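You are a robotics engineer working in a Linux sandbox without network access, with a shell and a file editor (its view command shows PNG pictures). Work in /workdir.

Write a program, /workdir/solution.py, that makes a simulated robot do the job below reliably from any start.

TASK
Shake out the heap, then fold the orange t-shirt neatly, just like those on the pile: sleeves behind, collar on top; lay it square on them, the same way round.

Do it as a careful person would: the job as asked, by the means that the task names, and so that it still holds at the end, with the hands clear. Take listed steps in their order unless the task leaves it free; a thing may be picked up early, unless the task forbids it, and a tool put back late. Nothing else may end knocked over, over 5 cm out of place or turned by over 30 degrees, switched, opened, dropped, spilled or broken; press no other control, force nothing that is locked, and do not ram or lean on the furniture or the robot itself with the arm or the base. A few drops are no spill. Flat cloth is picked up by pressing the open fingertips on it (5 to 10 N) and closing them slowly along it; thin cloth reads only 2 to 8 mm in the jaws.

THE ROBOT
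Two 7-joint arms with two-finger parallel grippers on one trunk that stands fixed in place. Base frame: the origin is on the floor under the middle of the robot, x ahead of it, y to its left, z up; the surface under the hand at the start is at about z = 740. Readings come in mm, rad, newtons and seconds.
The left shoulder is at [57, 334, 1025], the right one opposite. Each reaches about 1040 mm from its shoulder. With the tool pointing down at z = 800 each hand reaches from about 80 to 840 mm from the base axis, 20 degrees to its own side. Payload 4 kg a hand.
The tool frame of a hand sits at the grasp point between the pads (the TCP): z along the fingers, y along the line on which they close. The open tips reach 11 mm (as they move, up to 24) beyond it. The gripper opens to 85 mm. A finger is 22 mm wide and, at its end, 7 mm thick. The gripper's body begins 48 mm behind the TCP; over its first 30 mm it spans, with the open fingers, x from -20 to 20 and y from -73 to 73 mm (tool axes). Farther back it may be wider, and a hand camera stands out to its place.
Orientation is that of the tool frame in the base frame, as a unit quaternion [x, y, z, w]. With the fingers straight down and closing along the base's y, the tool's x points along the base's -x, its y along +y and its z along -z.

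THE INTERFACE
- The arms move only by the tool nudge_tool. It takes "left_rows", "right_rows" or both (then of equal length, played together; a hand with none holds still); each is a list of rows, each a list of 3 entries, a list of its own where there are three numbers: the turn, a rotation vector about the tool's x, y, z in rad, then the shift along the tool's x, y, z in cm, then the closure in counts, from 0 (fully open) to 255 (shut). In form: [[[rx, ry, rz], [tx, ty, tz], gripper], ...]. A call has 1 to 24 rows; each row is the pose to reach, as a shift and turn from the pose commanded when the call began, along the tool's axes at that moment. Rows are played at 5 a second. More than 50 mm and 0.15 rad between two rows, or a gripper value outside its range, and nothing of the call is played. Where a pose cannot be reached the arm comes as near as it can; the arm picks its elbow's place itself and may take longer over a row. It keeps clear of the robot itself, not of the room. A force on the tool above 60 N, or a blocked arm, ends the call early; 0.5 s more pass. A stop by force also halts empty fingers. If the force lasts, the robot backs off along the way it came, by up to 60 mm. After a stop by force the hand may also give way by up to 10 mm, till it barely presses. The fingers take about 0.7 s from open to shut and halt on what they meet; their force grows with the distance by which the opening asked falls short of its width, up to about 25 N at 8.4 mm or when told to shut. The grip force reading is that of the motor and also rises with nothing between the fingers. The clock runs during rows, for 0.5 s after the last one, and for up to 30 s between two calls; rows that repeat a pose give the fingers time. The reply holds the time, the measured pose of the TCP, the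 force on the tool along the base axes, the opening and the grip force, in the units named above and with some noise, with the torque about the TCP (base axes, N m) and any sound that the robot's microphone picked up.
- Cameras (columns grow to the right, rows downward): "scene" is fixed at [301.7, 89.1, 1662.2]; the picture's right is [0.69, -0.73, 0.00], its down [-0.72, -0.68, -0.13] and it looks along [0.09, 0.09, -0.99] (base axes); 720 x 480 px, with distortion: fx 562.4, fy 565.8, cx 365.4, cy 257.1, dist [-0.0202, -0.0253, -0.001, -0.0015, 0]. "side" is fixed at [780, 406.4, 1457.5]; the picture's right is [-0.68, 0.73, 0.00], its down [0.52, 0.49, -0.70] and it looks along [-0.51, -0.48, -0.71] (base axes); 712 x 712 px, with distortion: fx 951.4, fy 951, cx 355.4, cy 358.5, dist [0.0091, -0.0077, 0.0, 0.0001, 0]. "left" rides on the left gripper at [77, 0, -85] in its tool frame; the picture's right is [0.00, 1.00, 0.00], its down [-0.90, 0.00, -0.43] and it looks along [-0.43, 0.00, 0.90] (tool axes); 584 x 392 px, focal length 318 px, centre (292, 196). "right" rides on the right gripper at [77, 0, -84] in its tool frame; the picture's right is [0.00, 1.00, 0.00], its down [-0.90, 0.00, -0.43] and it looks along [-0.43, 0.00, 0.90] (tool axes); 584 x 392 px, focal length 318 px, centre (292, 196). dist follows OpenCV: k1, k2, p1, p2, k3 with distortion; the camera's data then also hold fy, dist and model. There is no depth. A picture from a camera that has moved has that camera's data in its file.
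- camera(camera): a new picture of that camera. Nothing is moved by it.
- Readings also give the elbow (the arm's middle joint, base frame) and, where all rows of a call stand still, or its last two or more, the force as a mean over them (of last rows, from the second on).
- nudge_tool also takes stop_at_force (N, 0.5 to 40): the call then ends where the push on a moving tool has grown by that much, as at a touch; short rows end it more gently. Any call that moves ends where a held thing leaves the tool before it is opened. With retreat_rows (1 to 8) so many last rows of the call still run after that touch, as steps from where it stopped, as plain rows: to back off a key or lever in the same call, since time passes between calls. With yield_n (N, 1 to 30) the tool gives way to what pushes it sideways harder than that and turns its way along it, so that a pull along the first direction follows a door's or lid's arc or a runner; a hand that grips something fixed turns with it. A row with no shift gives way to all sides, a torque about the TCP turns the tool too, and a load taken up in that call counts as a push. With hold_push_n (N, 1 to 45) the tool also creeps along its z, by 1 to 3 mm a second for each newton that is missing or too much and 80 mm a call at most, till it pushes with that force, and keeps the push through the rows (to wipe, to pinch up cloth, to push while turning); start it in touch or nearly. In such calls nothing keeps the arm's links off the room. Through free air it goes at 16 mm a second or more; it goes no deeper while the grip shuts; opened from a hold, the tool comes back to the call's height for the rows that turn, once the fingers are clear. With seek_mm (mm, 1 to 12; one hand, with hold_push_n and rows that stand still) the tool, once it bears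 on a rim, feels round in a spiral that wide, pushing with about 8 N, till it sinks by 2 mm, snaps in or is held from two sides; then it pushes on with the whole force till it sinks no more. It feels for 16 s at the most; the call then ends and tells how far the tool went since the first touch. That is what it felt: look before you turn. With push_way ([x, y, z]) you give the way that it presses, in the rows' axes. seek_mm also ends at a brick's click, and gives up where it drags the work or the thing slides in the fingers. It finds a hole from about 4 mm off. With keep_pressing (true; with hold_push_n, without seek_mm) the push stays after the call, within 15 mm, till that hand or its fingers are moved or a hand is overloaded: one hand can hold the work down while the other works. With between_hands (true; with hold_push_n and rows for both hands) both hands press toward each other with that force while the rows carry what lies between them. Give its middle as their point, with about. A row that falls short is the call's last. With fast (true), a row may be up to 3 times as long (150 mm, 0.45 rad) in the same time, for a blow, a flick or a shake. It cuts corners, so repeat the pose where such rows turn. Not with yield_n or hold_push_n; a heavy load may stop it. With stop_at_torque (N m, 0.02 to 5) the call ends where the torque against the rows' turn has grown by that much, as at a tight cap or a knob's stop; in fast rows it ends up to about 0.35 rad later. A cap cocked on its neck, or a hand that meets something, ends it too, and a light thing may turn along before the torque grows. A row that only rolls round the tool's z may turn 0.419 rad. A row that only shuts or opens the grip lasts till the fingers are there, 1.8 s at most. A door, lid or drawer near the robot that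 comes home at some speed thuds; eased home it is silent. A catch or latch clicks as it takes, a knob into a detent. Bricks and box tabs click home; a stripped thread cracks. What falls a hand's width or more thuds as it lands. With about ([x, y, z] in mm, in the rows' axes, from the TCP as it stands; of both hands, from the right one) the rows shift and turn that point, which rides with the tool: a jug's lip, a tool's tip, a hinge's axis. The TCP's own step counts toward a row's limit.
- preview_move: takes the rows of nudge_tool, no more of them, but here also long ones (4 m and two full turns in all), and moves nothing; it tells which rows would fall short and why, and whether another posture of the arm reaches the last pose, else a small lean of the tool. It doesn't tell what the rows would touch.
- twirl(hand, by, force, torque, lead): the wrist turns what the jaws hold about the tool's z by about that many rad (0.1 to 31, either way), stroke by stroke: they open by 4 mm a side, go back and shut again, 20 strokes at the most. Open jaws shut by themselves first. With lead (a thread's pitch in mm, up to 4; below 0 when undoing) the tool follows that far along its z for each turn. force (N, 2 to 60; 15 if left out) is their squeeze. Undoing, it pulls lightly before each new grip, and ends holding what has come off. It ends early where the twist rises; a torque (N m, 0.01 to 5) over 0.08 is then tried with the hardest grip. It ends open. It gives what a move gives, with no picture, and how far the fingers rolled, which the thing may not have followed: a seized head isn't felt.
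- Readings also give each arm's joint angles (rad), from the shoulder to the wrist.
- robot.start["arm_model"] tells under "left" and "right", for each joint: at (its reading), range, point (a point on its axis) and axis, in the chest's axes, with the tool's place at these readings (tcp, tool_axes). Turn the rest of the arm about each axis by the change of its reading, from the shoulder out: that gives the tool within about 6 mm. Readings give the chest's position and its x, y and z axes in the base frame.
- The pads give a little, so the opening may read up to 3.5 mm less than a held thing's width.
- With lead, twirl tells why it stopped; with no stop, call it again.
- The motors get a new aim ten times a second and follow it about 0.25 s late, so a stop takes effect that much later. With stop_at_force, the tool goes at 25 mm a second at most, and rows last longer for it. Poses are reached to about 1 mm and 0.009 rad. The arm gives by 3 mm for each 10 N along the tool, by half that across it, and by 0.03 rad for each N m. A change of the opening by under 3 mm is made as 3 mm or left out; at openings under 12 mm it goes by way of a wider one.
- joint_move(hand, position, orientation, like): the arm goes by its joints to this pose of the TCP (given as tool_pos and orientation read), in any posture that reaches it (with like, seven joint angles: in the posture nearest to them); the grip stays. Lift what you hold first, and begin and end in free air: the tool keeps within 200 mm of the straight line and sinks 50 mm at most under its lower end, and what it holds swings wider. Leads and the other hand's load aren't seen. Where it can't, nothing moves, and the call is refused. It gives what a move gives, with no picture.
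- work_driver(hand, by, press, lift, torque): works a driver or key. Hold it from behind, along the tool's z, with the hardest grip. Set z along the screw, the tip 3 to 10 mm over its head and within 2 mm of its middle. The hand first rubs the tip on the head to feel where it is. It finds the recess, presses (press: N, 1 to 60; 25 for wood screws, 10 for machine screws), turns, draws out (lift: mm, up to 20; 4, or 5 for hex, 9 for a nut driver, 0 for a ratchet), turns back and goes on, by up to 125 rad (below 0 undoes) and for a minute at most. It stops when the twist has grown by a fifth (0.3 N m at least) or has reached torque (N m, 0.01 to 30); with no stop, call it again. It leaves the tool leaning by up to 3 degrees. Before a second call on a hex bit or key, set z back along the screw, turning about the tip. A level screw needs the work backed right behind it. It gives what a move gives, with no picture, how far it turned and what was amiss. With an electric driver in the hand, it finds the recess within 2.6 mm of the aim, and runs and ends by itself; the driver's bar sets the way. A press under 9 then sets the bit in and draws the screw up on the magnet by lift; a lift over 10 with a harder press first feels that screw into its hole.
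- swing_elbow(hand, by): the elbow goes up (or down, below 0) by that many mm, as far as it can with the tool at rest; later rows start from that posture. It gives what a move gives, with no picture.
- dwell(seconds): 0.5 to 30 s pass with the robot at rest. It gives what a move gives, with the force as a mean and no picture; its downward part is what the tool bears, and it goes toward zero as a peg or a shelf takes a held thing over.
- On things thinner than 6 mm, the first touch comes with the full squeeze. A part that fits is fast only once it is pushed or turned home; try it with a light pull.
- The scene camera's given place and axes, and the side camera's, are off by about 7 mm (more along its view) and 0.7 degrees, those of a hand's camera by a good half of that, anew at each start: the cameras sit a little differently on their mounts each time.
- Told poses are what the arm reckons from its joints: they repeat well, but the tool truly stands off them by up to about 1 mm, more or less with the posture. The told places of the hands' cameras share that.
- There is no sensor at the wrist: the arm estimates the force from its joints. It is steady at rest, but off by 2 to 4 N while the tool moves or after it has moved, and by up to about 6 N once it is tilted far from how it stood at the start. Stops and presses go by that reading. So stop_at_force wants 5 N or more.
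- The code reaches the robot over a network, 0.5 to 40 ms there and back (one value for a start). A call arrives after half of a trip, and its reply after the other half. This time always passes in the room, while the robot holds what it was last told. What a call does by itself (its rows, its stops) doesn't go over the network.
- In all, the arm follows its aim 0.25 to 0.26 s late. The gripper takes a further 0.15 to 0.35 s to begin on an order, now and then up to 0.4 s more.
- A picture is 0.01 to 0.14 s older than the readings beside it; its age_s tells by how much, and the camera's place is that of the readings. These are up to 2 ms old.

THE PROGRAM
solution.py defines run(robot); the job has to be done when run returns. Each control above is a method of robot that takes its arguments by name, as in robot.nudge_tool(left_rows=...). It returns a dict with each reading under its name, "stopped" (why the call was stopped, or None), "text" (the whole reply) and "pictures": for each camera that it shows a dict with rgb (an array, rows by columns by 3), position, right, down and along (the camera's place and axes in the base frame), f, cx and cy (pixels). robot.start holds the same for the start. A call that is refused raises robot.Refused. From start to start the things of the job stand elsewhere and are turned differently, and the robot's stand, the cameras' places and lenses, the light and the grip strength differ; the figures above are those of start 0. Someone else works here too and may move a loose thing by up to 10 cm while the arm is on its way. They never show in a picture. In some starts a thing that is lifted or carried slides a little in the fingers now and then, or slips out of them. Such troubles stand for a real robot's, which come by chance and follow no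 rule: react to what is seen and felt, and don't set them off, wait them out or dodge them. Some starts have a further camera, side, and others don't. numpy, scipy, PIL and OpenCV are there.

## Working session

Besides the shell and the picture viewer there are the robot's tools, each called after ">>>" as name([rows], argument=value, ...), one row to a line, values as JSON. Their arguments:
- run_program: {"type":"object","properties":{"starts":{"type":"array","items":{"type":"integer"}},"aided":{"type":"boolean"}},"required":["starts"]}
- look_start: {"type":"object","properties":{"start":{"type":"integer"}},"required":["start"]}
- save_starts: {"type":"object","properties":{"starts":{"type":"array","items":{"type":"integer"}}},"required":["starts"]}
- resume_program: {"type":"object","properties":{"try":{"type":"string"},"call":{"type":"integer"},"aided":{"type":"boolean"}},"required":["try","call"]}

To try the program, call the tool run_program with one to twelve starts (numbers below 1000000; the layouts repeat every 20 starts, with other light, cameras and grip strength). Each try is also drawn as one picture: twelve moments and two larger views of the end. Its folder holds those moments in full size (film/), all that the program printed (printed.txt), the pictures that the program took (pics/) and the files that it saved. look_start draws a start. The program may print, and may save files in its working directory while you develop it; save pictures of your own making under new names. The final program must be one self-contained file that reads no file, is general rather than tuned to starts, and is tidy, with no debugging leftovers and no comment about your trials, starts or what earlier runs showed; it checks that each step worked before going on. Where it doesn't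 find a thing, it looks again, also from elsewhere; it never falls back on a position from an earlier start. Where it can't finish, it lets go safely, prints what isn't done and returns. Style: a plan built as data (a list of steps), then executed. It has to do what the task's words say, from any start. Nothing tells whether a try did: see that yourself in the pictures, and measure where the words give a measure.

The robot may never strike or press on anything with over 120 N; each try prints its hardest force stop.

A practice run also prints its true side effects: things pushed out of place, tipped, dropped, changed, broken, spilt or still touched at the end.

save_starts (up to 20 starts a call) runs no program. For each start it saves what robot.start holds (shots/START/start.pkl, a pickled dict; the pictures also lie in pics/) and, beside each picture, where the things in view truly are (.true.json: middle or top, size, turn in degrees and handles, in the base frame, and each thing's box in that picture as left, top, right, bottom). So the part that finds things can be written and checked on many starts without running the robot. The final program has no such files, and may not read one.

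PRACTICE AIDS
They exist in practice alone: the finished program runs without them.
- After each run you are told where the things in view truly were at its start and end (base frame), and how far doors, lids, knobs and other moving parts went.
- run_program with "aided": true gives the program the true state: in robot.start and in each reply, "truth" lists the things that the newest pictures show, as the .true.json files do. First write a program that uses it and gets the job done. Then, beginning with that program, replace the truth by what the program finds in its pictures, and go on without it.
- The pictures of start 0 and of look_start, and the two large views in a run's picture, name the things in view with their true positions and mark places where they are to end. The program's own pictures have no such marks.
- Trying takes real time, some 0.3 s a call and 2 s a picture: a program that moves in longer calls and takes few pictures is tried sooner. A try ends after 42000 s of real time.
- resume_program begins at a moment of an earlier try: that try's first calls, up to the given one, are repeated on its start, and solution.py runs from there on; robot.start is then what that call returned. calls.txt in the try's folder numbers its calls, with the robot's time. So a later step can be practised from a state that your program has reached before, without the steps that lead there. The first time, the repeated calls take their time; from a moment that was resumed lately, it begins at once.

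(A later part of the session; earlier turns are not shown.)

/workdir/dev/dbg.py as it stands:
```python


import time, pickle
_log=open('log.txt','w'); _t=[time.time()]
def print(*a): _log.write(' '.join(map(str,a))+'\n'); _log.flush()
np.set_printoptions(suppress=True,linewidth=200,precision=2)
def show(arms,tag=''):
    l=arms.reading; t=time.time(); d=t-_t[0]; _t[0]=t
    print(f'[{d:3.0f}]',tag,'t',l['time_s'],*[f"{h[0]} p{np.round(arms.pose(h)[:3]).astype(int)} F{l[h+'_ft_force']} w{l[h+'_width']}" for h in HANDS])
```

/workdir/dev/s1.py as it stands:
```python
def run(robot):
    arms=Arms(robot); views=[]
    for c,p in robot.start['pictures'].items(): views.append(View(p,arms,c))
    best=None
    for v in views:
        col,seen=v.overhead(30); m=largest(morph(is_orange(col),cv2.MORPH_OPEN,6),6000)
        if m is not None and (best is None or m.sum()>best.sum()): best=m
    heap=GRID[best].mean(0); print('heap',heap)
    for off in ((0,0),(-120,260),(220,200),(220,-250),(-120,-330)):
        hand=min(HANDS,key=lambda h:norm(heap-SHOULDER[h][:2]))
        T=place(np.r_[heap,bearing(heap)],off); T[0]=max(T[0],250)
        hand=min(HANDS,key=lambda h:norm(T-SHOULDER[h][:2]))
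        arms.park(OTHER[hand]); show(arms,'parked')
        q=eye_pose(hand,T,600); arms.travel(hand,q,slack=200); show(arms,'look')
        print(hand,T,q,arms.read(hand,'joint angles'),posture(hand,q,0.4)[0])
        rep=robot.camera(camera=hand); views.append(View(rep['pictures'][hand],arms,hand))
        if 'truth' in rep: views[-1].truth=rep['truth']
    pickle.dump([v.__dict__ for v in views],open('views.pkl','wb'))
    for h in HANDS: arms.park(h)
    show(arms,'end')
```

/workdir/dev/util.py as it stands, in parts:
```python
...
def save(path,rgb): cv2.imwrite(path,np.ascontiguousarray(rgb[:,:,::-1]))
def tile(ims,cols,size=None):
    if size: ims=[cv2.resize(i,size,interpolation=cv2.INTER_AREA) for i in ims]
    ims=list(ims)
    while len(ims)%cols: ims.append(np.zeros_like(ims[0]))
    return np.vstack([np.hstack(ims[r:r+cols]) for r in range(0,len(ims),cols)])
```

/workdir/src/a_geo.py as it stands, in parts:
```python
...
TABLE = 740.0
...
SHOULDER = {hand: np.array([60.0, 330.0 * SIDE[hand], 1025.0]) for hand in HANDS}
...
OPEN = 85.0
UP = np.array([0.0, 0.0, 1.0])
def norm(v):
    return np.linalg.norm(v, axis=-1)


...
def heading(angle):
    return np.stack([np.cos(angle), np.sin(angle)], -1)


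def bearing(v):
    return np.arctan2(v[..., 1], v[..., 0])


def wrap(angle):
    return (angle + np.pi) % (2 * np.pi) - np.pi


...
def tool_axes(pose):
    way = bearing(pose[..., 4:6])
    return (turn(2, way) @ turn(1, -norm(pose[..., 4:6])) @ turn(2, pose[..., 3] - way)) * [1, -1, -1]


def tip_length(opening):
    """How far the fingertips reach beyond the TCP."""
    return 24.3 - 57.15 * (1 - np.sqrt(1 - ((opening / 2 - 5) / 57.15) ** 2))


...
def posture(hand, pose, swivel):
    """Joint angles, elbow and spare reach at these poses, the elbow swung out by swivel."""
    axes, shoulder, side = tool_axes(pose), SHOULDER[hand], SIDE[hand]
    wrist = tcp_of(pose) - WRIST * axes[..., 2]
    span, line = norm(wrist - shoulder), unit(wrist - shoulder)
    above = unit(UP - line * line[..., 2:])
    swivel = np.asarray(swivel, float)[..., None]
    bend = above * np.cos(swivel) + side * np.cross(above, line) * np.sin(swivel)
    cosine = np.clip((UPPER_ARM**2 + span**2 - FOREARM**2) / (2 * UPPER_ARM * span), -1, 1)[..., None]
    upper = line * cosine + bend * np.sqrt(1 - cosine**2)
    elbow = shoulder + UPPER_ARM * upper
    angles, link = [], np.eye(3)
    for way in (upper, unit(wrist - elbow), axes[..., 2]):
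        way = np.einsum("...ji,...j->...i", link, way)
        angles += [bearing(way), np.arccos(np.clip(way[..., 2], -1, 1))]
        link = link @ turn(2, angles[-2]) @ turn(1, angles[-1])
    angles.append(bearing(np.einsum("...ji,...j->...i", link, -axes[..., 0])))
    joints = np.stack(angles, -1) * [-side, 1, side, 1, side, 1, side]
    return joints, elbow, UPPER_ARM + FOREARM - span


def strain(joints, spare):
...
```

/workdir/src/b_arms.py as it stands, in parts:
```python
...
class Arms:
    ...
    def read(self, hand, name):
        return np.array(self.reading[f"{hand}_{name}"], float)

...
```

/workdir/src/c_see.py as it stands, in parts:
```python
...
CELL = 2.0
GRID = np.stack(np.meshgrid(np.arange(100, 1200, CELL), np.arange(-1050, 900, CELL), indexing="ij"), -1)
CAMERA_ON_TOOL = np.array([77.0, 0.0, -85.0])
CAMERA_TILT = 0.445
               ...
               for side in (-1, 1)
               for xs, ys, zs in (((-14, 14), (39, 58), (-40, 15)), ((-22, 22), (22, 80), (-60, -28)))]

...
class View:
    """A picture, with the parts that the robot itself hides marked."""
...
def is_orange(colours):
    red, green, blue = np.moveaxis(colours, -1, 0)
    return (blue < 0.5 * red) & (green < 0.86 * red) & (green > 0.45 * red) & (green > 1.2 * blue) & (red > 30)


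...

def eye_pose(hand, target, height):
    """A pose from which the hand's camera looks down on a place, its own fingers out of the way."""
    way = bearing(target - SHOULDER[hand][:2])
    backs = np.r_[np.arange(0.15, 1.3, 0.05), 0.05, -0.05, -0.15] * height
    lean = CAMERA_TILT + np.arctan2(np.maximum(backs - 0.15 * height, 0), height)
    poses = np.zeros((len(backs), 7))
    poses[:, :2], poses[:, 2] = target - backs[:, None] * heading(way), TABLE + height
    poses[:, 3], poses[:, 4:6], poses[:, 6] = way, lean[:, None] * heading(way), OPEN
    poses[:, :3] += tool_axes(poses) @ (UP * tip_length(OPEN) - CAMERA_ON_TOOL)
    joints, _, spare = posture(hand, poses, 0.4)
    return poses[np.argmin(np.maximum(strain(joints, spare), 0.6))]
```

>>> run_program(starts=[0,1,2,3,4,5,6,7,8,9], aided=true)

```text
start 0: the program crashed; ended at 26 s after 11 calls; force stops 0; side effects: none; picture: runs/019_start0/film.png
truly, at the start (base frame, mm): small orange t-shirt middle [448.0, 87.0, 772.0], its own corners (two of the hem, then the upper outer ends) [[527.0, 85.0, 741.0], [454.0, 83.0, 741.0], [408.0, 190.0, 741.0], [496.0, 6.0, 741.0]], the middle of its top edge [366.0, 118.0, 745.0], 20% lying open; squeezer cover middle [641.0, 326.0, 785.0], turned -87.0 degrees; pip ring middle [538.0, 324.0, 759.0], turned -87.0 degrees; squeezer cone middle [451.0, 319.0, 773.0], turned -87.0 degrees; squeezer beaker middle [490.0, 425.0, 787.0], turned -87.0 degrees; squeezer board middle [553.0, 381.0, 746.0], turned -87.0 degrees; squeezer strainer middle [615.0, 438.0, 765.0], turned -87.0 degrees; folded teal t-shirt middle [461.0, -328.0, 783.0], turned -82.0 degrees; folded blue t-shirt middle [472.0, -320.0, 762.0], turned -85.0 degrees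; linen board middle [465.0, -322.0, 746.0], turned -84.0 degrees; citrus squeezer leaflet middle [890.0, 505.0, 873.0], turned -87.0 degrees
truly, at the end (base frame, mm): small orange t-shirt middle [448.0, 87.0, 772.0], its own corners (two of the hem, then the upper outer ends) [[527.0, 85.0, 741.0], [454.0, 83.0, 741.0], [408.0, 190.0, 741.0], [496.0, 6.0, 741.0]], the middle of its top edge [366.0, 118.0, 745.0], 20% lying open; squeezer beaker middle [490.0, 425.0, 787.0], turned -87.0 degrees; squeezer cone middle [451.0, 319.0, 773.0], turned -87.0 degrees; pip ring middle [538.0, 324.0, 759.0], turned -87.0 degrees; squeezer board middle [553.0, 381.0, 746.0], turned -87.0 degrees; squeezer strainer middle [615.0, 438.0, 765.0], turned -87.0 degrees; squeezer cover middle [641.0, 326.0, 785.0], turned -87.0 degrees
Traceback (most recent call last):
  File "solution.py", line 209, in travel
    self.reading = self.robot.joint_move(
                   ~~~~~~~~~~~~~~~~~~~~~^
Refused: it found no way there; nothing moved

During handling of the above exception, another exception occurred:

Traceback (most recent call last):
  File "solution.py", line 338, in run
    q=eye_pose(hand,T,600); arms.travel(hand,q,slack=200); show(arms,'look')
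                            ~~~~~~~~~~~^^^^^^^^^^^^^^^^^^
  File "solution.py", line 213, in travel
    raise Setback(f"the {hand} arm found no way: {refusal}")
<run_path>.Setback: the right arm found no way: it found no way there; nothing moved

start 1: the program ran to its end; ended at 27 s after 13 calls; force stops 0; side effects: none; picture: runs/019_start1/film.png
truly, at the start (base frame, mm): small orange t-shirt middle [632.0, 192.0, 772.0], its own corners (two of the hem, then the upper outer ends) [[711.0, 202.0, 741.0], [639.0, 189.0, 741.0], [575.0, 287.0, 741.0], [692.0, 119.0, 741.0]], the middle of its top edge [546.0, 209.0, 745.0], 20% lying open; squeezer cone middle [658.0, 415.0, 773.0], turned -84.0 degrees; squeezer beaker middle [691.0, 523.0, 787.0], turned -84.0 degrees; pip ring middle [744.0, 424.0, 759.0], turned -84.0 degrees
truly, at the end (base frame, mm): small orange t-shirt middle [632.0, 192.0, 772.0], its own corners (two of the hem, then the upper outer ends) [[711.0, 202.0, 741.0], [639.0, 189.0, 741.0], [575.0, 287.0, 741.0], [692.0, 119.0, 741.0]], the middle of its top edge [546.0, 209.0, 745.0], 20% lying open; squeezer cone middle [658.0, 415.0, 773.0], turned -84.0 degrees

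start 2: the program ran to its end; ended at 27 s after 13 calls; force stops 0; side effects: none; picture: runs/019_start2/film.png
truly, at the start (base frame, mm): small orange t-shirt middle [651.0, 142.0, 772.0], its own corners (two of the hem, then the upper outer ends) [[729.0, 158.0, 741.0], [658.0, 140.0, 741.0], [589.0, 233.0, 741.0], [716.0, 74.0, 741.0]], the middle of its top edge [565.0, 154.0, 745.0], 21% lying open; squeezer cone middle [623.0, 419.0, 773.0], turned -83.0 degrees; squeezer beaker middle [655.0, 528.0, 787.0], turned -83.0 degrees; pip ring middle [710.0, 429.0, 759.0], turned -83.0 degrees; squeezer board middle [721.0, 487.0, 746.0], turned -83.0 degrees; folded teal t-shirt middle [692.0, -222.0, 783.0], turned -113.0 degrees; folded blue t-shirt middle [700.0, -218.0, 762.0], turned -116.0 degrees; squeezer cover middle [812.0, 438.0, 785.0], turned -83.0 degrees; linen board middle [698.0, -220.0, 746.0], turned -114.0 degrees; squeezer strainer middle [779.0, 548.0, 765.0], turned -83.0 degrees
truly, at the end (base frame, mm): small orange t-shirt middle [651.0, 142.0, 772.0], its own corners (two of the hem, then the upper outer ends) [[729.0, 158.0, 741.0], [658.0, 140.0, 741.0], [589.0, 233.0, 741.0], [716.0, 74.0, 741.0]], the middle of its top edge [565.0, 154.0, 745.0], 21% lying open; squeezer cone middle [623.0, 419.0, 773.0], turned -83.0 degrees; squeezer beaker middle [655.0, 528.0, 787.0], turned -83.0 degrees

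start 3: the program ran to its end; ended at 28 s after 13 calls; force stops 0; side effects: none; picture: runs/019_start3/film.png
truly, at the start (base frame, mm): small orange t-shirt middle [605.0, 123.0, 772.0], its own corners (two of the hem, then the upper outer ends) [[677.0, 157.0, 741.0], [613.0, 122.0, 741.0], [522.0, 195.0, 741.0], [685.0, 73.0, 741.0]], the middle of its top edge [519.0, 112.0, 745.0], 20% lying open; squeezer cone middle [568.0, 357.0, 773.0], turned -91.0 degrees; folded teal t-shirt middle [549.0, -294.0, 783.0], turned -68.0 degrees; folded blue t-shirt middle [557.0, -287.0, 762.0], turned -71.0 degrees; linen board middle [552.0, -288.0, 746.0], turned -70.0 degrees; pip ring middle [655.0, 355.0, 759.0], turned -91.0 degrees; squeezer beaker middle [616.0, 460.0, 787.0], turned -91.0 degrees; squeezer board middle [674.0, 411.0, 746.0], turned -91.0 degrees; squeezer cover middle [758.0, 349.0, 785.0], turned -91.0 degrees; squeezer strainer middle [741.0, 462.0, 765.0], turned -91.0 degrees
truly, at the end (base frame, mm): small orange t-shirt middle [605.0, 123.0, 772.0], its own corners (two of the hem, then the upper outer ends) [[677.0, 157.0, 741.0], [613.0, 122.0, 741.0], [522.0, 195.0, 741.0], [685.0, 73.0, 741.0]], the middle of its top edge [519.0, 112.0, 745.0], 20% lying open; folded teal t-shirt middle [549.0, -294.0, 783.0], turned -68.0 degrees; squeezer cone middle [568.0, 357.0, 773.0], turned -91.0 degrees; squeezer beaker middle [616.0, 460.0, 787.0], turned -91.0 degrees; folded blue t-shirt middle [557.0, -287.0, 762.0], turned -71.0 degrees; linen board middle [552.0, -288.0, 746.0], turned -70.0 degrees; pip ring middle [655.0, 355.0, 759.0], turned -91.0 degrees

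start 4: the program ran to its end; ended at 36 s after 15 calls; force stops 0; side effects: none; picture: runs/019_start4/film.png
truly, at the start (base frame, mm): small orange t-shirt middle [501.0, 236.0, 772.0], its own corners (two of the hem, then the upper outer ends) [[580.0, 227.0, 741.0], [507.0, 231.0, 741.0], [468.0, 341.0, 741.0], [543.0, 151.0, 741.0]], the middle of its top edge [422.0, 271.0, 745.0], 21% lying open; squeezer cone middle [507.0, 463.0, 773.0], turned -90.0 degrees; squeezer beaker middle [553.0, 566.0, 787.0], turned -90.0 degrees; pip ring middle [594.0, 462.0, 759.0], turned -90.0 degrees; squeezer board middle [613.0, 518.0, 746.0], turned -90.0 degrees; squeezer cover middle [697.0, 457.0, 785.0], turned -90.0 degrees; squeezer strainer middle [678.0, 570.0, 765.0], turned -90.0 degrees; folded teal t-shirt middle [492.0, -274.0, 783.0], turned -105.0 degrees; folded blue t-shirt middle [502.0, -274.0, 762.0], turned -108.0 degrees; linen board middle [498.0, -271.0, 746.0], turned -106.0 degrees
truly, at the end (base frame, mm): small orange t-shirt middle [501.0, 236.0, 772.0], its own corners (two of the hem, then the upper outer ends) [[580.0, 227.0, 741.0], [507.0, 231.0, 741.0], [468.0, 341.0, 741.0], [543.0, 151.0, 741.0]], the middle of its top edge [422.0, 271.0, 745.0], 21% lying open; squeezer cone middle [507.0, 463.0, 773.0], turned -90.0 degrees; folded teal t-shirt middle [492.0, -274.0, 783.0], turned -105.0 degrees; squeezer beaker middle [553.0, 566.0, 787.0], turned -90.0 degrees; folded blue t-shirt middle [502.0, -274.0, 762.0], turned -108.0 degrees; pip ring middle [594.0, 462.0, 759.0], turned -90.0 degrees; linen board middle [498.0, -271.0, 746.0], turned -106.0 degrees; squeezer board middle [613.0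, 518.0, 746.0], turned -90.0 degrees; squeezer cover middle [697.0, 457.0, 785.0], turned -90.0 degrees

start 5: the program ran to its end; ended at 33 s after 13 calls; force stops 0; side effects: none; picture: runs/019_start5/film.png
truly, at the start (base frame, mm): small orange t-shirt middle [390.0, -582.0, 772.0], its own corners (two of the hem, then the upper outer ends) [[459.0, -622.0, 741.0], [394.0, -589.0, 741.0], [403.0, -473.0, 741.0], [394.0, -677.0, 741.0]], the middle of its top edge [333.0, -517.0, 745.0], 20% lying open; squeezer cone middle [641.0, -393.0, 773.0], turned -140.0 degrees; pip ring middle [697.0, -460.0, 759.0], turned -140.0 degrees
truly, at the end (base frame, mm): small orange t-shirt middle [390.0, -582.0, 772.0], its own corners (two of the hem, then the upper outer ends) [[459.0, -622.0, 741.0], [394.0, -589.0, 741.0], [403.0, -473.0, 741.0], [394.0, -677.0, 741.0]], the middle of its top edge [333.0, -517.0, 745.0], 20% lying open; squeezer cone middle [641.0, -393.0, 773.0], turned -140.0 degrees

start 6: the program ran to its end; ended at 29 s after 13 calls; force stops 0; side effects: none; picture: runs/019_start6/film.png
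truly, at the start (base frame, mm): small orange t-shirt middle [605.0, -478.0, 772.0], its own corners (two of the hem, then the upper outer ends) [[656.0, -539.0, 741.0], [606.0, -485.0, 741.0], [655.0, -379.0, 741.0], [576.0, -568.0, 741.0]], the middle of its top edge [573.0, -397.0, 745.0], 21% lying open; folded teal t-shirt middle [365.0, -734.0, 783.0], turned -128.0 degrees; folded blue t-shirt middle [377.0, -737.0, 762.0], turned -131.0 degrees
truly, at the end (base frame, mm): small orange t-shirt middle [605.0, -478.0, 772.0], its own corners (two of the hem, then the upper outer ends) [[656.0, -539.0, 741.0], [606.0, -485.0, 741.0], [655.0, -379.0, 741.0], [576.0, -568.0, 741.0]], the middle of its top edge [573.0, -397.0, 745.0], 21% lying open; folded teal t-shirt middle [365.0, -734.0, 783.0], turned -128.0 degrees; folded blue t-shirt middle [377.0, -737.0, 762.0], turned -131.0 degrees

start 7: the program ran to its end; ended at 29 s after 13 calls; force stops 0; side effects: none; picture: runs/019_start7/film.png
truly, at the start (base frame, mm): small orange t-shirt middle [392.0, -386.0, 772.0], its own corners (two of the hem, then the upper outer ends) [[465.0, -417.0, 741.0], [397.0, -393.0, 741.0], [391.0, -276.0, 741.0], [407.0, -480.0, 741.0]], the middle of its top edge [327.0, -329.0, 745.0], 21% lying open; squeezer cone middle [428.0, -94.0, 773.0], turned -91.0 degrees; squeezer beaker middle [475.0, 9.0, 787.0], turned -91.0 degrees; pip ring middle [515.0, -96.0, 759.0], turned -91.0 degrees; squeezer cover middle [618.0, -103.0, 785.0], turned -91.0 degrees; squeezer board middle [534.0, -41.0, 746.0], turned -91.0 degrees; squeezer strainer middle [600.0, 11.0, 765.0], turned -91.0 degrees; folded teal t-shirt middle [361.0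, -743.0, 783.0], turned -90.0 degrees; folded blue t-shirt middle [371.0, -740.0, 762.0], turned -93.0 degrees; linen board middle [366.0, -739.0, 746.0], turned -91.0 degrees
truly, at the end (base frame, mm): small orange t-shirt middle [392.0, -386.0, 772.0], its own corners (two of the hem, then the upper outer ends) [[465.0, -417.0, 741.0], [397.0, -393.0, 741.0], [391.0, -276.0, 741.0], [407.0, -480.0, 741.0]], the middle of its top edge [327.0, -329.0, 745.0], 21% lying open; folded teal t-shirt middle [361.0, -743.0, 783.0], turned -90.0 degrees; folded blue t-shirt middle [371.0, -740.0, 762.0], turned -93.0 degrees

start 8: the program ran to its end; ended at 36 s after 14 calls; force stops 0; side effects: none; picture: runs/019_start8/film.png
truly, at the start (base frame, mm): small orange t-shirt middle [539.0, 15.0, 772.0], its own corners (two of the hem, then the upper outer ends) [[617.0, 3.0, 741.0], [545.0, 11.0, 741.0], [511.0, 122.0, 741.0], [577.0, -71.0, 741.0]], the middle of its top edge [461.0, 55.0, 745.0], 21% lying open; squeezer cone middle [581.0, 266.0, 773.0], turned -91.0 degrees; squeezer beaker middle [628.0, 369.0, 787.0], turned -91.0 degrees; pip ring middle [668.0, 264.0, 759.0], turned -91.0 degrees
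truly, at the end (base frame, mm): small orange t-shirt middle [539.0, 15.0, 772.0], its own corners (two of the hem, then the upper outer ends) [[617.0, 3.0, 741.0], [545.0, 11.0, 741.0], [511.0, 122.0, 741.0], [577.0, -71.0, 741.0]], the middle of its top edge [461.0, 55.0, 745.0], 21% lying open; folded teal t-shirt middle [566.0, -448.0, 783.0], turned -118.0 degrees; folded blue t-shirt middle [575.0, -444.0, 762.0], turned -120.0 degrees; linen board middle [573.0, -446.0, 746.0], turned -119.0 degrees; squeezer beaker middle [628.0, 369.0, 787.0], turned -91.0 degrees; squeezer cone middle [581.0, 266.0, 773.0], turned -91.0 degrees

start 9: the program ran to its end; ended at 36 s after 13 calls; force stops 0; side effects: none; picture: runs/019_start9/film.png
truly, at the start (base frame, mm): small orange t-shirt middle [525.0, -381.0, 772.0], its own corners (two of the hem, then the upper outer ends) [[600.0, -358.0, 741.0], [532.0, -383.0, 741.0], [453.0, -298.0, 741.0], [597.0, -443.0, 741.0]], the middle of its top edge [438.0, -380.0, 745.0], 21% lying open; squeezer cone middle [546.0, -127.0, 773.0], turned -87.0 degrees; squeezer beaker middle [586.0, -21.0, 787.0], turned -87.0 degrees; pip ring middle [633.0, -122.0, 759.0], turned -87.0 degrees; squeezer board middle [648.0, -66.0, 746.0], turned -87.0 degrees; squeezer cover middle [736.0, -121.0, 785.0], turned -87.0 degrees; squeezer strainer middle [711.0, -9.0, 765.0], turned -87.0 degrees
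truly, at the end (base frame, mm): small orange t-shirt middle [525.0, -381.0, 772.0], its own corners (two of the hem, then the upper outer ends) [[600.0, -358.0, 741.0], [532.0, -383.0, 741.0], [453.0, -298.0, 741.0], [597.0, -443.0, 741.0]], the middle of its top edge [438.0, -380.0, 745.0], 21% lying open
```

```bash
cd /workdir; cat runs/019_start0/log.txt runs/019_start0/calls.txt; cat runs/019_start9/log.txt; cat runs/019_start4/calls.txt | cut -c1-150
cat > dev/off.py <<'E'
import sys,glob,pickle,os,json,time
sys.path.insert(0,'/workdir/dev')
from util import save,tile
for _f in sorted(glob.glob('/workdir/src/[a-y]_*.py')): exec(compile(open(_f).read(),_f,'exec'))
np.set_printoptions(suppress=True,linewidth=200,precision=2)
def loadviews(d,name='views.pkl'):
    out=[]
    for dd in pickle.load(open(f'{d}/{name}','rb')):
        v=View.__new__(View); v.__dict__.update(dd); out.append(v)
    return out
def up(im): return np.ascontiguousarray(np.clip(im,0,255).astype(np.uint8)[::-1,::-1])
def px(p): 
    p=np.asarray(p,float); return np.round(np.stack([(GRID[0,-1,1]-p[...,1])/CELL,(GRID[-1,0,0]-p[...,0])/CELL],-1)).astype(np.int32)
def rundir(i): return sorted(d for d in glob.glob(f'/workdir/runs/*_start{i}') if os.path.exists(d+'/views.pkl'))[-1]
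E
python - <<'E'
exec(open('/workdir/dev/off.py').read())
ims=[]
for i in (1,5,9):
    vs=loadviews(rundir(i))
    for v in [vs[0]]+vs[4:]:
        im=v.picture['rgb'].copy(); im[v.clear==0]=im[v.clear==0]//2+np.array([100,0,0],np.uint8); ims.append(im)
save('/workdir/view/a.png',tile(ims,6,(310,208)))
E
```

```text
heap [ 307.52 -416.88]
[ 11] parked t 7.7 l p[ 380  430 1080] F[0.5, -1.5, 1.7] w85.1 r p[ 447 -106 1095] F[-1.3, 0.5, -0.5] w85.1
[  9] look t 16.5 l p[ 380  430 1080] F[0.4, -1.0, 1.2] w85.1 r p[ 366 -437 1221] F[1.1, 2.0, 0.4] w85.1
right [ 307.52 -416.88] [ 365.56 -437.26 1220.86   -0.34    0.42   -0.15   85.  ] [-2.55  0.34 -2.56  1.58  0.33  1.43 -0.3 ] [-2.69  0.34 -2.71  1.6   0.29  1.43 -0.32]
[  1] parked t 16.5 l p[ 380  430 1080] F[0.4, -1.0, 1.2] w85.1 r p[ 366 -437 1221] F[1.1, 2.0, 0.4] w85.1
[  1] look t 17.8 l p[ 379  430 1080] F[1.3, -0.7, 1.0] w85.1 r p[ 392 -189 1221] F[-2.2, 0.5, 0.2] w85.1
right [ 445.52 -165.97] [ 391.7  -188.87 1220.86    0.4     0.41    0.17   85.  ] [-2.27  0.2  -2.74  1.53  0.12  1.35 -0.06] [-1.76  0.28 -2.51  1.54  0.31  1.41 -0.32]
[  0] parked t 17.8 l p[ 379  430 1080] F[1.3, -0.7, 1.0] w85.1 r p[ 392 -189 1221] F[-2.2, 0.5, 0.2] w85.1
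[  2] look t 19.9 l p[ 380  430 1080] F[1.6, -0.8, 0.1] w85.1 r p[ 486 -444 1220] F[0.9, 1.6, 1.2] w85.1
right [ 599.06 -475.2 ] [ 484.65 -444.38 1220.86   -0.26    0.43   -0.12   85.  ] [-2.55 -0.01 -2.2   1.36 -0.06  1.33  0.09] [-1.73  0.21 -1.8   1.38  0.34  1.38 -0.29]
[  0] parked t 19.9 l p[ 380  430 1080] F[1.6, -0.8, 0.1] w85.1 r p[ 486 -444 1220] F[0.9, 1.6, 1.2] w85.1
[  4] look t 23.4 l p[ 380  430 1080] F[1.7, 0.3, -0.5] w85.1 r p[ 250 -744 1221] F[-0.9, -0.1, -0.2] w85.1
right [ 250.   -742.33] [ 250.63 -743.7  1220.86   -1.14    0.19   -0.4    85.  ] [-2.12  0.1  -1.09  1.32  0.13  1.34 -0.09] [-2.43  0.22 -1.63  1.34  0.35  1.38 -0.28]
[  1] parked t 23.4 l p[ 380  430 1080] F[1.7, 0.3, -0.5] w85.1 r p[ 250 -744 1221] F[-0.9, -0.1, -0.2] w85.1
1 7.7 s joint_move
2 16.5 s joint_move
3 16.5 s camera
4 17.8 s nudge_tool
5 17.8 s camera
6 19.9 s nudge_tool
7 19.9 s camera
8 23.4 s nudge_tool
9 23.4 s camera
10 26.1 s nudge_tool
heap [ 518.16 -593.7 ]
[ 12] parked t 8.6 l p[ 380  430 1080] F[-0.6, 2.7, 0.2] w85.3 r p[ 433 -455 1082] F[-0.1, -0.5, 0.3] w85.3
[ 12] look t 17.2 l p[ 380  430 1080] F[-0.9, 1.9, -0.6] w85.3 r p[ 415 -535 1221] F[0.1, -1.0, -1.6] w85.3
right [ 518.16 -593.7 ] [ 415.46 -534.59 1220.86   -0.52    0.39   -0.22   85.  ] [-2.18  0.22 -1.95  1.42  0.32  1.37 -0.25] [-2.29  0.22 -2.11  1.45  0.33  1.38 -0.3 ]
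[  1] parked t 17.2 l p[ 380  430 1080] F[-0.9, 1.9, -0.6] w85.3 r p[ 415 -535 1221] F[0.1, -1.0, -1.6] w85.3
[  2] look t 18.9 l p[ 380  430 1080] F[-1.8, 2.2, -0.4] w85.3 r p[ 517 -331 1220] F[-0.3, -1.4, -0.8] w85.3
right [ 635.14 -332.33] [ 516.65 -331.85 1220.86   -0.      0.44   -0.     85.  ] [-2.08 -0.13 -1.82  1.31 -0.23  1.36  0.21] [-1.28  0.22 -1.62  1.34  0.35  1.38 -0.28]
[  0] parked t 18.9 l p[ 380  430 1080] F[-1.8, 2.2, -0.4] w85.3 r p[ 517 -331 1220] F[-0.3, -1.4, -0.8] w85.3
[ 11] look t 30.2 l p[ 380  430 1080] F[-0.4, 1.8, -0.2] w85.3 r p[ 681 -576 1220] F[-0.4, -1.5, -1.2] w85.3
right [ 813.5  -627.94] [ 680.98 -575.54 1219.58   -0.38    0.46   -0.18   85.  ] [-0.57  0.61 -0.58  0.6   0.42  1.49 -0.14] [-0.56  0.59 -0.54  0.61  0.39  1.5  -0.13]
[  1] parked t 30.2 l p[ 380  430 1080] F[-0.4, 1.8, -0.2] w85.3 r p[ 681 -576 1220] F[-0.4, -1.5, -1.2] w85.3
[  3] look t 32.3 l p[ 380  430 1080] F[-0.2, 2.5, -0.3] w85.3 r p[ 407 -825 1222] F[-0.8, -0.6, -1.8] w85.3
right [ 474.46 -923.84] [ 406.65 -826.68 1220.86   -0.96    0.25   -0.36   85.  ] [-1.16  0.45 -0.42  0.81  0.24  1.47 -0.12] [-1.27  0.46 -0.65  0.83  0.37  1.48 -0.18]
[  0] parked t 32.3 l p[ 380  430 1080] F[-0.2, 2.5, -0.3] w85.3 r p[ 407 -825 1222] F[-0.8, -0.6, -1.8] w85.3
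[  3] look t 34.4 l p[ 380  430 1080] F[-0.9, 2.8, -0.7] w85.3 r p[ 250 -722 1221] F[-0.3, -1.1, -1.2] w85.3
right [ 250.   -720.28] [ 250.66 -721.64 1220.86   -1.12    0.19   -0.4    85.  ] [-1.46 -0.02 -0.32  1.38 -0.01  1.33  0.02] [-2.63  0.21 -1.85  1.39  0.34  1.38 -0.29]
[  2] end t 36.1 l p[ 380  430 1080] F[-0.4, 3.0, -1.7] w85.3 r p[ 380 -429 1080] F[-0.2, -0.2, -1.7] w85.3
1 8.7 s joint_move
2 17.0 s joint_move
3 17.0 s camera
4 18.2 s nudge_tool
5 19.7 s nudge_tool
6 19.7 s camera
7 21.2 s nudge_tool
8 24.1 s nudge_tool
9 24.1 s camera
10 25.9 s nudge_tool
11 25.9 s camera
12 28.4 s nudge_tool
13 34.5 s joint_move
14 34.5 s camera
15 35.9 s nudge_tool
```

View /workdir/view/a.png

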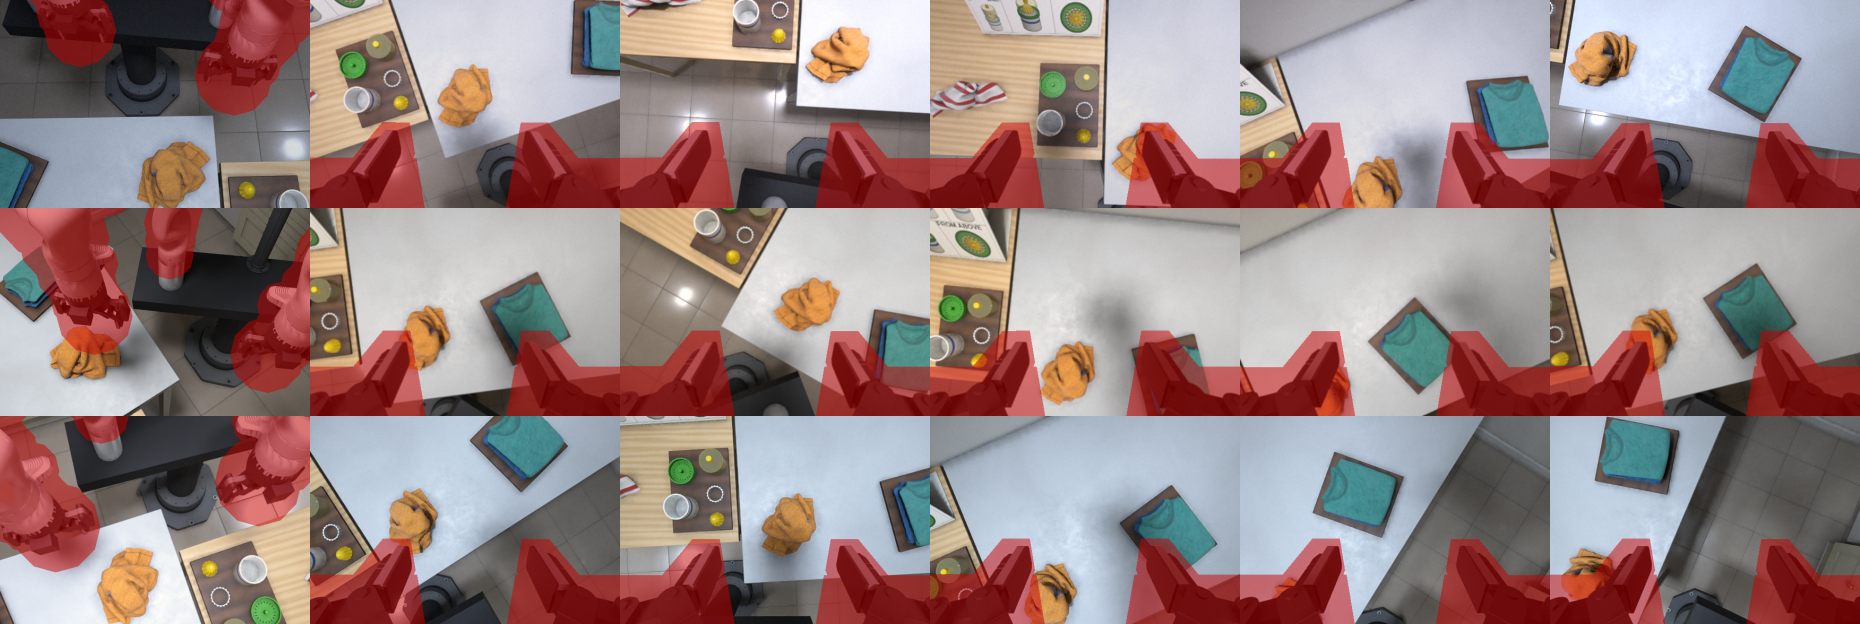

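```bash
cd /workdir; python - <<'E'
import re
s=open('src/c_see.py').read()
i=s.index('def eye_pose')
s=s[:i]+'''def eye_pose(hand, target, height):
    """A pose from which the hand's camera looks down on a place, its own fingers out of the way."""
    offset = target - SHOULDER[hand][:2]
    way, out = bearing(offset), np.clip(norm(offset) - 0.15 * height, 400, 620)
    lean = CAMERA_TILT + np.arctan2(norm(offset) - out, height) - 0.15
    pose = np.r_[SHOULDER[hand][:2] + out * heading(way), TABLE + height, way, lean * heading(way), OPEN]
    pose[:3] += tool_axes(pose) @ (UP * tip_length(OPEN) - CAMERA_ON_TOOL)
    return pose
'''
s=s.replace('''(((-14, 14), (39, 58), (-40, 15)), ((-22, 22), (22, 80), (-60, -28)))''','''(((-13, 13), (40, 54), (-30, 13)), ((-20, 20), (38, 76), (-60, -28)))''')
open('src/c_see.py','w').write(s)
s=open('src/a_geo.py').read()
s=s.replace('''    joints = np.stack(angles, -1) * [-side, 1, side, 1, side, 1, side]
''','''    joints = np.stack(angles, -1) * [-side, 1, side, 1, side, 1, side]
    backward = np.abs(joints[..., :1]) + np.abs(joints[..., 2:3]) > np.pi
    joints[..., :3] = np.where(backward, wrap(joints[..., :3] * [1, -1, 1] + [np.pi, 0, np.pi]), joints[..., :3])
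''')
open('src/a_geo.py','w').write(s)
s=open('dev/s1.py').read()
s=s.replace('is_orange(col),','is_orange(col)&seen,').replace('slack=200','slack=400')
open('dev/s1.py','w').write(s)
E
sed -i 's/slack=200/slack=400/' src/b_arms.py
cat src/a_geo.py src/b_arms.py src/c_see.py dev/dbg.py dev/s1.py > solution.py
```

```text
(no output)
```

>>> run_program(starts=[0,10,11,12,13,14,15,16,17,18,19], aided=true)

```text
start 0: the program ran to its end; ended at 26 s after 13 calls; force stops 0; side effects: none; picture: runs/020_start0/film.png
truly, at the start (base frame, mm): small orange t-shirt middle [448.0, 87.0, 772.0], its own corners (two of the hem, then the upper outer ends) [[527.0, 85.0, 741.0], [454.0, 83.0, 741.0], [408.0, 190.0, 741.0], [496.0, 6.0, 741.0]], the middle of its top edge [366.0, 118.0, 745.0], 20% lying open; squeezer cover middle [641.0, 326.0, 785.0], turned -87.0 degrees; pip ring middle [538.0, 324.0, 759.0], turned -87.0 degrees; squeezer cone middle [451.0, 319.0, 773.0], turned -87.0 degrees; squeezer beaker middle [490.0, 425.0, 787.0], turned -87.0 degrees; squeezer board middle [553.0, 381.0, 746.0], turned -87.0 degrees; squeezer strainer middle [615.0, 438.0, 765.0], turned -87.0 degrees; folded teal t-shirt middle [461.0, -328.0, 783.0], turned -82.0 degrees; folded blue t-shirt middle [472.0, -320.0, 762.0], turned -85.0 degrees; linen board middle [465.0, -322.0, 746.0], turned -84.0 degrees; citrus squeezer leaflet middle [890.0, 505.0, 873.0], turned -87.0 degrees
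truly, at the end (base frame, mm): small orange t-shirt middle [448.0, 87.0, 772.0], its own corners (two of the hem, then the upper outer ends) [[527.0, 85.0, 741.0], [454.0, 83.0, 741.0], [408.0, 190.0, 741.0], [496.0, 6.0, 741.0]], the middle of its top edge [366.0, 118.0, 745.0], 20% lying open; squeezer beaker middle [490.0, 425.0, 787.0], turned -87.0 degrees; folded teal t-shirt middle [461.0, -328.0, 783.0], turned -82.0 degrees; squeezer cone middle [451.0, 319.0, 773.0], turned -87.0 degrees; folded blue t-shirt middle [472.0, -320.0, 762.0], turned -85.0 degrees; linen board middle [465.0, -322.0, 746.0], turned -84.0 degrees; pip ring middle [538.0, 324.0, 759.0], turned -87.0 degrees; squeezer board middle [553.0, 381.0, 746.0], turned -87.0 degrees; squeezer strainer middle [615.0, 438.0, 765.0], turned -87.0 degrees; squeezer cover middle [641.0, 326.0, 785.0], turned -87.0 degrees

start 10: the program ran to its end; ended at 28 s after 14 calls; force stops 0; side effects: none; picture: runs/020_start10/film.png
truly, at the start (base frame, mm): small orange t-shirt middle [572.0, -113.0, 772.0], its own corners (two of the hem, then the upper outer ends) [[650.0, -128.0, 741.0], [578.0, -118.0, 741.0], [548.0, -5.0, 741.0], [607.0, -201.0, 741.0]], the middle of its top edge [496.0, -70.0, 745.0], 21% lying open; squeezer cone middle [600.0, 202.0, 773.0], turned -96.0 degrees; squeezer beaker middle [655.0, 301.0, 787.0], turned -96.0 degrees; pip ring middle [686.0, 193.0, 759.0], turned -96.0 degrees; folded teal t-shirt middle [498.0, -463.0, 783.0], turned -92.0 degrees; folded blue t-shirt middle [511.0, -458.0, 762.0], turned -95.0 degrees; squeezer board middle [710.0, 247.0, 746.0], turned -96.0 degrees; linen board middle [504.0, -458.0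, 746.0], turned -93.0 degrees
truly, at the end (base frame, mm): small orange t-shirt middle [572.0, -113.0, 772.0], its own corners (two of the hem, then the upper outer ends) [[650.0, -128.0, 741.0], [578.0, -118.0, 741.0], [548.0, -5.0, 741.0], [607.0, -201.0, 741.0]], the middle of its top edge [496.0, -70.0, 745.0], 21% lying open; folded teal t-shirt middle [498.0, -463.0, 783.0], turned -92.0 degrees; folded blue t-shirt middle [511.0, -458.0, 762.0], turned -95.0 degrees; linen board middle [504.0, -458.0, 746.0], turned -93.0 degrees; squeezer beaker middle [655.0, 301.0, 787.0], turned -96.0 degrees

start 11: the program ran to its end; ended at 26 s after 13 calls; force stops 0; side effects: none; picture: runs/020_start11/film.png
truly, at the start (base frame, mm): small orange t-shirt middle [407.0, 59.0, 772.0], its own corners (two of the hem, then the upper outer ends) [[486.0, 58.0, 741.0], [414.0, 55.0, 741.0], [365.0, 161.0, 741.0], [457.0, -22.0, 741.0]], the middle of its top edge [325.0, 88.0, 745.0], 20% lying open; squeezer cone middle [499.0, 331.0, 773.0], turned -95.0 degrees; squeezer beaker middle [554.0, 431.0, 787.0], turned -95.0 degrees; pip ring middle [586.0, 323.0, 759.0], turned -95.0 degrees; squeezer board middle [609.0, 377.0, 746.0], turned -95.0 degrees; squeezer cover middle [688.0, 309.0, 785.0], turned -95.0 degrees; squeezer strainer middle [679.0, 424.0, 765.0], turned -95.0 degrees; folded teal t-shirt middle [384.0, -392.0, 783.0], turned -109.0 degrees; folded blue t-shirt middle [393.0, -393.0, 762.0], turned -112.0 degrees
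truly, at the end (base frame, mm): small orange t-shirt middle [407.0, 59.0, 772.0], its own corners (two of the hem, then the upper outer ends) [[486.0, 58.0, 741.0], [414.0, 55.0, 741.0], [365.0, 161.0, 741.0], [457.0, -22.0, 741.0]], the middle of its top edge [325.0, 88.0, 745.0], 20% lying open; folded teal t-shirt middle [384.0, -392.0, 783.0], turned -109.0 degrees; folded blue t-shirt middle [393.0, -393.0, 762.0], turned -112.0 degrees; linen board middle [390.0, -389.0, 746.0], turned -110.0 degrees; squeezer cone middle [499.0, 331.0, 773.0], turned -95.0 degrees; squeezer beaker middle [554.0, 431.0, 787.0], turned -95.0 degrees; pip ring middle [586.0, 323.0, 759.0], turned -95.0 degrees; squeezer board middle [609.0, 377.0, 746.0], turned -95.0 degrees; squeezer strainer middle [679.0, 424.0, 765.0], turned -95.0 degrees; squeezer cover middle [688.0, 309.0, 785.0], turned -95.0 degrees

start 12: the program ran to its end; ended at 23 s after 12 calls; force stops 0; side effects: none; picture: runs/020_start12/film.png
truly, at the start (base frame, mm): small orange t-shirt middle [395.0, 395.0, 772.0], its own corners (two of the hem, then the upper outer ends) [[474.0, 387.0, 741.0], [401.0, 390.0, 741.0], [361.0, 499.0, 741.0], [437.0, 310.0, 741.0]], the middle of its top edge [315.0, 430.0, 745.0], 21% lying open; folded teal t-shirt middle [421.0, -41.0, 783.0], turned -80.0 degrees; folded blue t-shirt middle [432.0, -29.0, 762.0], turned -83.0 degrees; linen board middle [425.0, -36.0, 746.0], turned -81.0 degrees; squeezer cone middle [433.0, 629.0, 773.0], turned -90.0 degrees; pip ring middle [520.0, 628.0, 759.0], turned -90.0 degrees; squeezer beaker middle [479.0, 732.0, 787.0], turned -90.0 degrees; squeezer cover middle [623.0, 623.0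, 785.0], turned -90.0 degrees; squeezer board middle [539.0, 684.0, 746.0], turned -90.0 degrees; squeezer strainer middle [604.0, 737.0, 765.0], turned -90.0 degrees
truly, at the end (base frame, mm): small orange t-shirt middle [395.0, 395.0, 772.0], its own corners (two of the hem, then the upper outer ends) [[474.0, 387.0, 741.0], [401.0, 390.0, 741.0], [361.0, 499.0, 741.0], [437.0, 310.0, 741.0]], the middle of its top edge [315.0, 430.0, 745.0], 21% lying open; squeezer cone middle [433.0, 629.0, 773.0], turned -90.0 degrees; pip ring middle [520.0, 628.0, 759.0], turned -90.0 degrees; squeezer cover middle [623.0, 623.0, 785.0], turned -90.0 degrees; squeezer beaker middle [479.0, 732.0, 787.0], turned -90.0 degrees

start 13: the program ran to its end; ended at 25 s after 13 calls; force stops 0; side effects: none; picture: runs/020_start13/film.png
truly, at the start (base frame, mm): small orange t-shirt middle [469.0, 25.0, 772.0], its own corners (two of the hem, then the upper outer ends) [[545.0, 49.0, 741.0], [477.0, 23.0, 741.0], [397.0, 108.0, 741.0], [542.0, -36.0, 741.0]], the middle of its top edge [382.0, 26.0, 745.0], 20% lying open; squeezer cone middle [506.0, 251.0, 773.0], turned -90.0 degrees; pip ring middle [593.0, 252.0, 759.0], turned -90.0 degrees; squeezer beaker middle [550.0, 356.0, 787.0], turned -90.0 degrees; folded teal t-shirt middle [476.0, -476.0, 783.0], turned -82.0 degrees; folded blue t-shirt middle [488.0, -466.0, 762.0], turned -85.0 degrees; squeezer cover middle [696.0, 249.0, 785.0], turned -90.0 degrees; squeezer board middle [611.0, 308.0, 746.0], turned -90.0 degrees; linen board middle [481.0, -471.0, 746.0], turned -83.0 degrees; squeezer strainer middle [675.0, 362.0, 765.0], turned -90.0 degrees
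truly, at the end (base frame, mm): small orange t-shirt middle [469.0, 25.0, 772.0], its own corners (two of the hem, then the upper outer ends) [[545.0, 49.0, 741.0], [477.0, 23.0, 741.0], [397.0, 108.0, 741.0], [542.0, -36.0, 741.0]], the middle of its top edge [382.0, 26.0, 745.0], 20% lying open; folded teal t-shirt middle [476.0, -476.0, 783.0], turned -82.0 degrees; folded blue t-shirt middle [488.0, -466.0, 762.0], turned -85.0 degrees; linen board middle [481.0, -471.0, 746.0], turned -83.0 degrees; squeezer beaker middle [550.0, 356.0, 787.0], turned -90.0 degrees; squeezer cone middle [506.0, 251.0, 773.0], turned -90.0 degrees; squeezer board middle [611.0, 308.0, 746.0], turned -90.0 degrees; pip ring middle [593.0, 252.0, 759.0], turned -90.0 degrees; squeezer strainer middle [675.0, 362.0, 765.0], turned -90.0 degrees

start 14: the program ran to its end; ended at 24 s after 12 calls; force stops 0; side effects: none; picture: runs/020_start14/film.png
truly, at the start (base frame, mm): small orange t-shirt middle [570.0, -464.0, 772.0], its own corners (two of the hem, then the upper outer ends) [[649.0, -453.0, 741.0], [577.0, -467.0, 741.0], [513.0, -370.0, 741.0], [631.0, -536.0, 741.0]], the middle of its top edge [485.0, -448.0, 745.0], 21% lying open; squeezer cone middle [590.0, -172.0, 773.0], turned -96.0 degrees; squeezer beaker middle [646.0, -73.0, 787.0], turned -96.0 degrees; pip ring middle [677.0, -181.0, 759.0], turned -96.0 degrees; squeezer board middle [700.0, -127.0, 746.0], turned -96.0 degrees
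truly, at the end (base frame, mm): small orange t-shirt middle [570.0, -464.0, 772.0], its own corners (two of the hem, then the upper outer ends) [[649.0, -453.0, 741.0], [577.0, -467.0, 741.0], [513.0, -370.0, 741.0], [631.0, -536.0, 741.0]], the middle of its top edge [485.0, -448.0, 745.0], 21% lying open

start 15: the program ran to its end; ended at 22 s after 12 calls; force stops 0; side effects: none; picture: runs/020_start15/film.png
truly, at the start (base frame, mm): small orange t-shirt middle [530.0, -412.0, 772.0], its own corners (two of the hem, then the upper outer ends) [[572.0, -479.0, 741.0], [530.0, -419.0, 741.0], [592.0, -321.0, 741.0], [489.0, -497.0, 741.0]], the middle of its top edge [509.0, -327.0, 745.0], 21% lying open; folded teal t-shirt middle [210.0, -686.0, 783.0], turned -146.0 degrees; folded blue t-shirt middle [216.0, -695.0, 762.0], turned -148.0 degrees; linen board middle [217.0, -688.0, 746.0], turned -147.0 degrees
truly, at the end (base frame, mm): small orange t-shirt middle [530.0, -412.0, 772.0], its own corners (two of the hem, then the upper outer ends) [[572.0, -479.0, 741.0], [530.0, -419.0, 741.0], [592.0, -321.0, 741.0], [489.0, -497.0, 741.0]], the middle of its top edge [509.0, -327.0, 745.0], 21% lying open; folded teal t-shirt middle [210.0, -686.0, 783.0], turned -146.0 degrees; folded blue t-shirt middle [216.0, -695.0, 762.0], turned -148.0 degrees

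start 16: the program ran to its end; ended at 30 s after 14 calls; force stops 0; side effects: none; picture: runs/020_start16/film.png
truly, at the start (base frame, mm): small orange t-shirt middle [641.0, -28.0, 772.0], its own corners (two of the hem, then the upper outer ends) [[713.0, -60.0, 741.0], [645.0, -34.0, 741.0], [642.0, 82.0, 741.0], [654.0, -121.0, 741.0]], the middle of its top edge [577.0, 31.0, 745.0], 21% lying open; folded teal t-shirt middle [607.0, -394.0, 783.0], turned -78.0 degrees; folded blue t-shirt middle [617.0, -383.0, 762.0], turned -81.0 degrees; linen board middle [611.0, -389.0, 746.0], turned -79.0 degrees
truly, at the end (base frame, mm): small orange t-shirt middle [641.0, -28.0, 772.0], its own corners (two of the hem, then the upper outer ends) [[713.0, -60.0, 741.0], [645.0, -34.0, 741.0], [642.0, 82.0, 741.0], [654.0, -121.0, 741.0]], the middle of its top edge [577.0, 31.0, 745.0], 21% lying open; folded teal t-shirt middle [607.0, -394.0, 783.0], turned -78.0 degrees; folded blue t-shirt middle [617.0, -383.0, 762.0], turned -81.0 degrees; linen board middle [611.0, -389.0, 746.0], turned -79.0 degrees

start 17: the program ran to its end; ended at 23 s after 12 calls; force stops 0; side effects: none; picture: runs/020_start17/film.png
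truly, at the start (base frame, mm): small orange t-shirt middle [575.0, -528.0, 772.0], its own corners (two of the hem, then the upper outer ends) [[617.0, -596.0, 741.0], [576.0, -536.0, 741.0], [639.0, -438.0, 741.0], [533.0, -613.0, 741.0]], the middle of its top edge [556.0, -444.0, 745.0], 20% lying open; folded teal t-shirt middle [303.0, -740.0, 783.0], turned -139.0 degrees
truly, at the end (base frame, mm): small orange t-shirt middle [575.0, -528.0, 772.0], its own corners (two of the hem, then the upper outer ends) [[617.0, -596.0, 741.0], [576.0, -536.0, 741.0], [639.0, -438.0, 741.0], [533.0, -613.0, 741.0]], the middle of its top edge [556.0, -444.0, 745.0], 20% lying open; folded teal t-shirt middle [303.0, -740.0, 783.0], turned -139.0 degrees

start 18: the program ran to its end; ended at 25 s after 12 calls; force stops 0; side effects: none; picture: runs/020_start18/film.png
truly, at the start (base frame, mm): small orange t-shirt middle [451.0, 421.0, 772.0], its own corners (two of the hem, then the upper outer ends) [[487.0, 492.0, 741.0], [457.0, 425.0, 741.0], [341.0, 429.0, 741.0], [545.0, 430.0, 741.0]], the middle of its top edge [389.0, 361.0, 745.0], 21% lying open; squeezer cone middle [319.0, 687.0, 773.0], turned -50.0 degrees; pip ring middle [386.0, 743.0, 759.0], turned -50.0 degrees
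truly, at the end (base frame, mm): small orange t-shirt middle [451.0, 421.0, 772.0], its own corners (two of the hem, then the upper outer ends) [[487.0, 492.0, 741.0], [457.0, 425.0, 741.0], [341.0, 429.0, 741.0], [545.0, 430.0, 741.0]], the middle of its top edge [389.0, 361.0, 745.0], 21% lying open; squeezer cone middle [319.0, 687.0, 773.0], turned -50.0 degrees

start 19: the program ran to its end; ended at 27 s after 13 calls; force stops 0; side effects: none; picture: runs/020_start19/film.png
truly, at the start (base frame, mm): small orange t-shirt middle [614.0, 86.0, 772.0], its own corners (two of the hem, then the upper outer ends) [[693.0, 82.0, 741.0], [620.0, 82.0, 741.0], [576.0, 190.0, 741.0], [660.0, 3.0, 741.0]], the middle of its top edge [533.0, 118.0, 745.0], 21% lying open; folded teal t-shirt middle [557.0, -364.0, 783.0], turned -83.0 degrees; squeezer cone middle [675.0, 340.0, 773.0], turned -94.0 degrees; folded blue t-shirt middle [569.0, -352.0, 762.0], turned -86.0 degrees; linen board middle [562.0, -358.0, 746.0], turned -85.0 degrees; pip ring middle [761.0, 333.0, 759.0], turned -94.0 degrees; squeezer beaker middle [728.0, 440.0, 787.0], turned -94.0 degrees; squeezer board middle [784.0, 388.0, 746.0], turned -94.0 degrees
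truly, at the end (base frame, mm): small orange t-shirt middle [614.0, 86.0, 772.0], its own corners (two of the hem, then the upper outer ends) [[693.0, 82.0, 741.0], [620.0, 82.0, 741.0], [576.0, 190.0, 741.0], [660.0, 3.0, 741.0]], the middle of its top edge [533.0, 118.0, 745.0], 21% lying open; folded teal t-shirt middle [557.0, -364.0, 783.0], turned -83.0 degrees; folded blue t-shirt middle [569.0, -352.0, 762.0], turned -86.0 degrees; linen board middle [562.0, -358.0, 746.0], turned -85.0 degrees; squeezer cone middle [675.0, 340.0, 773.0], turned -94.0 degrees
```

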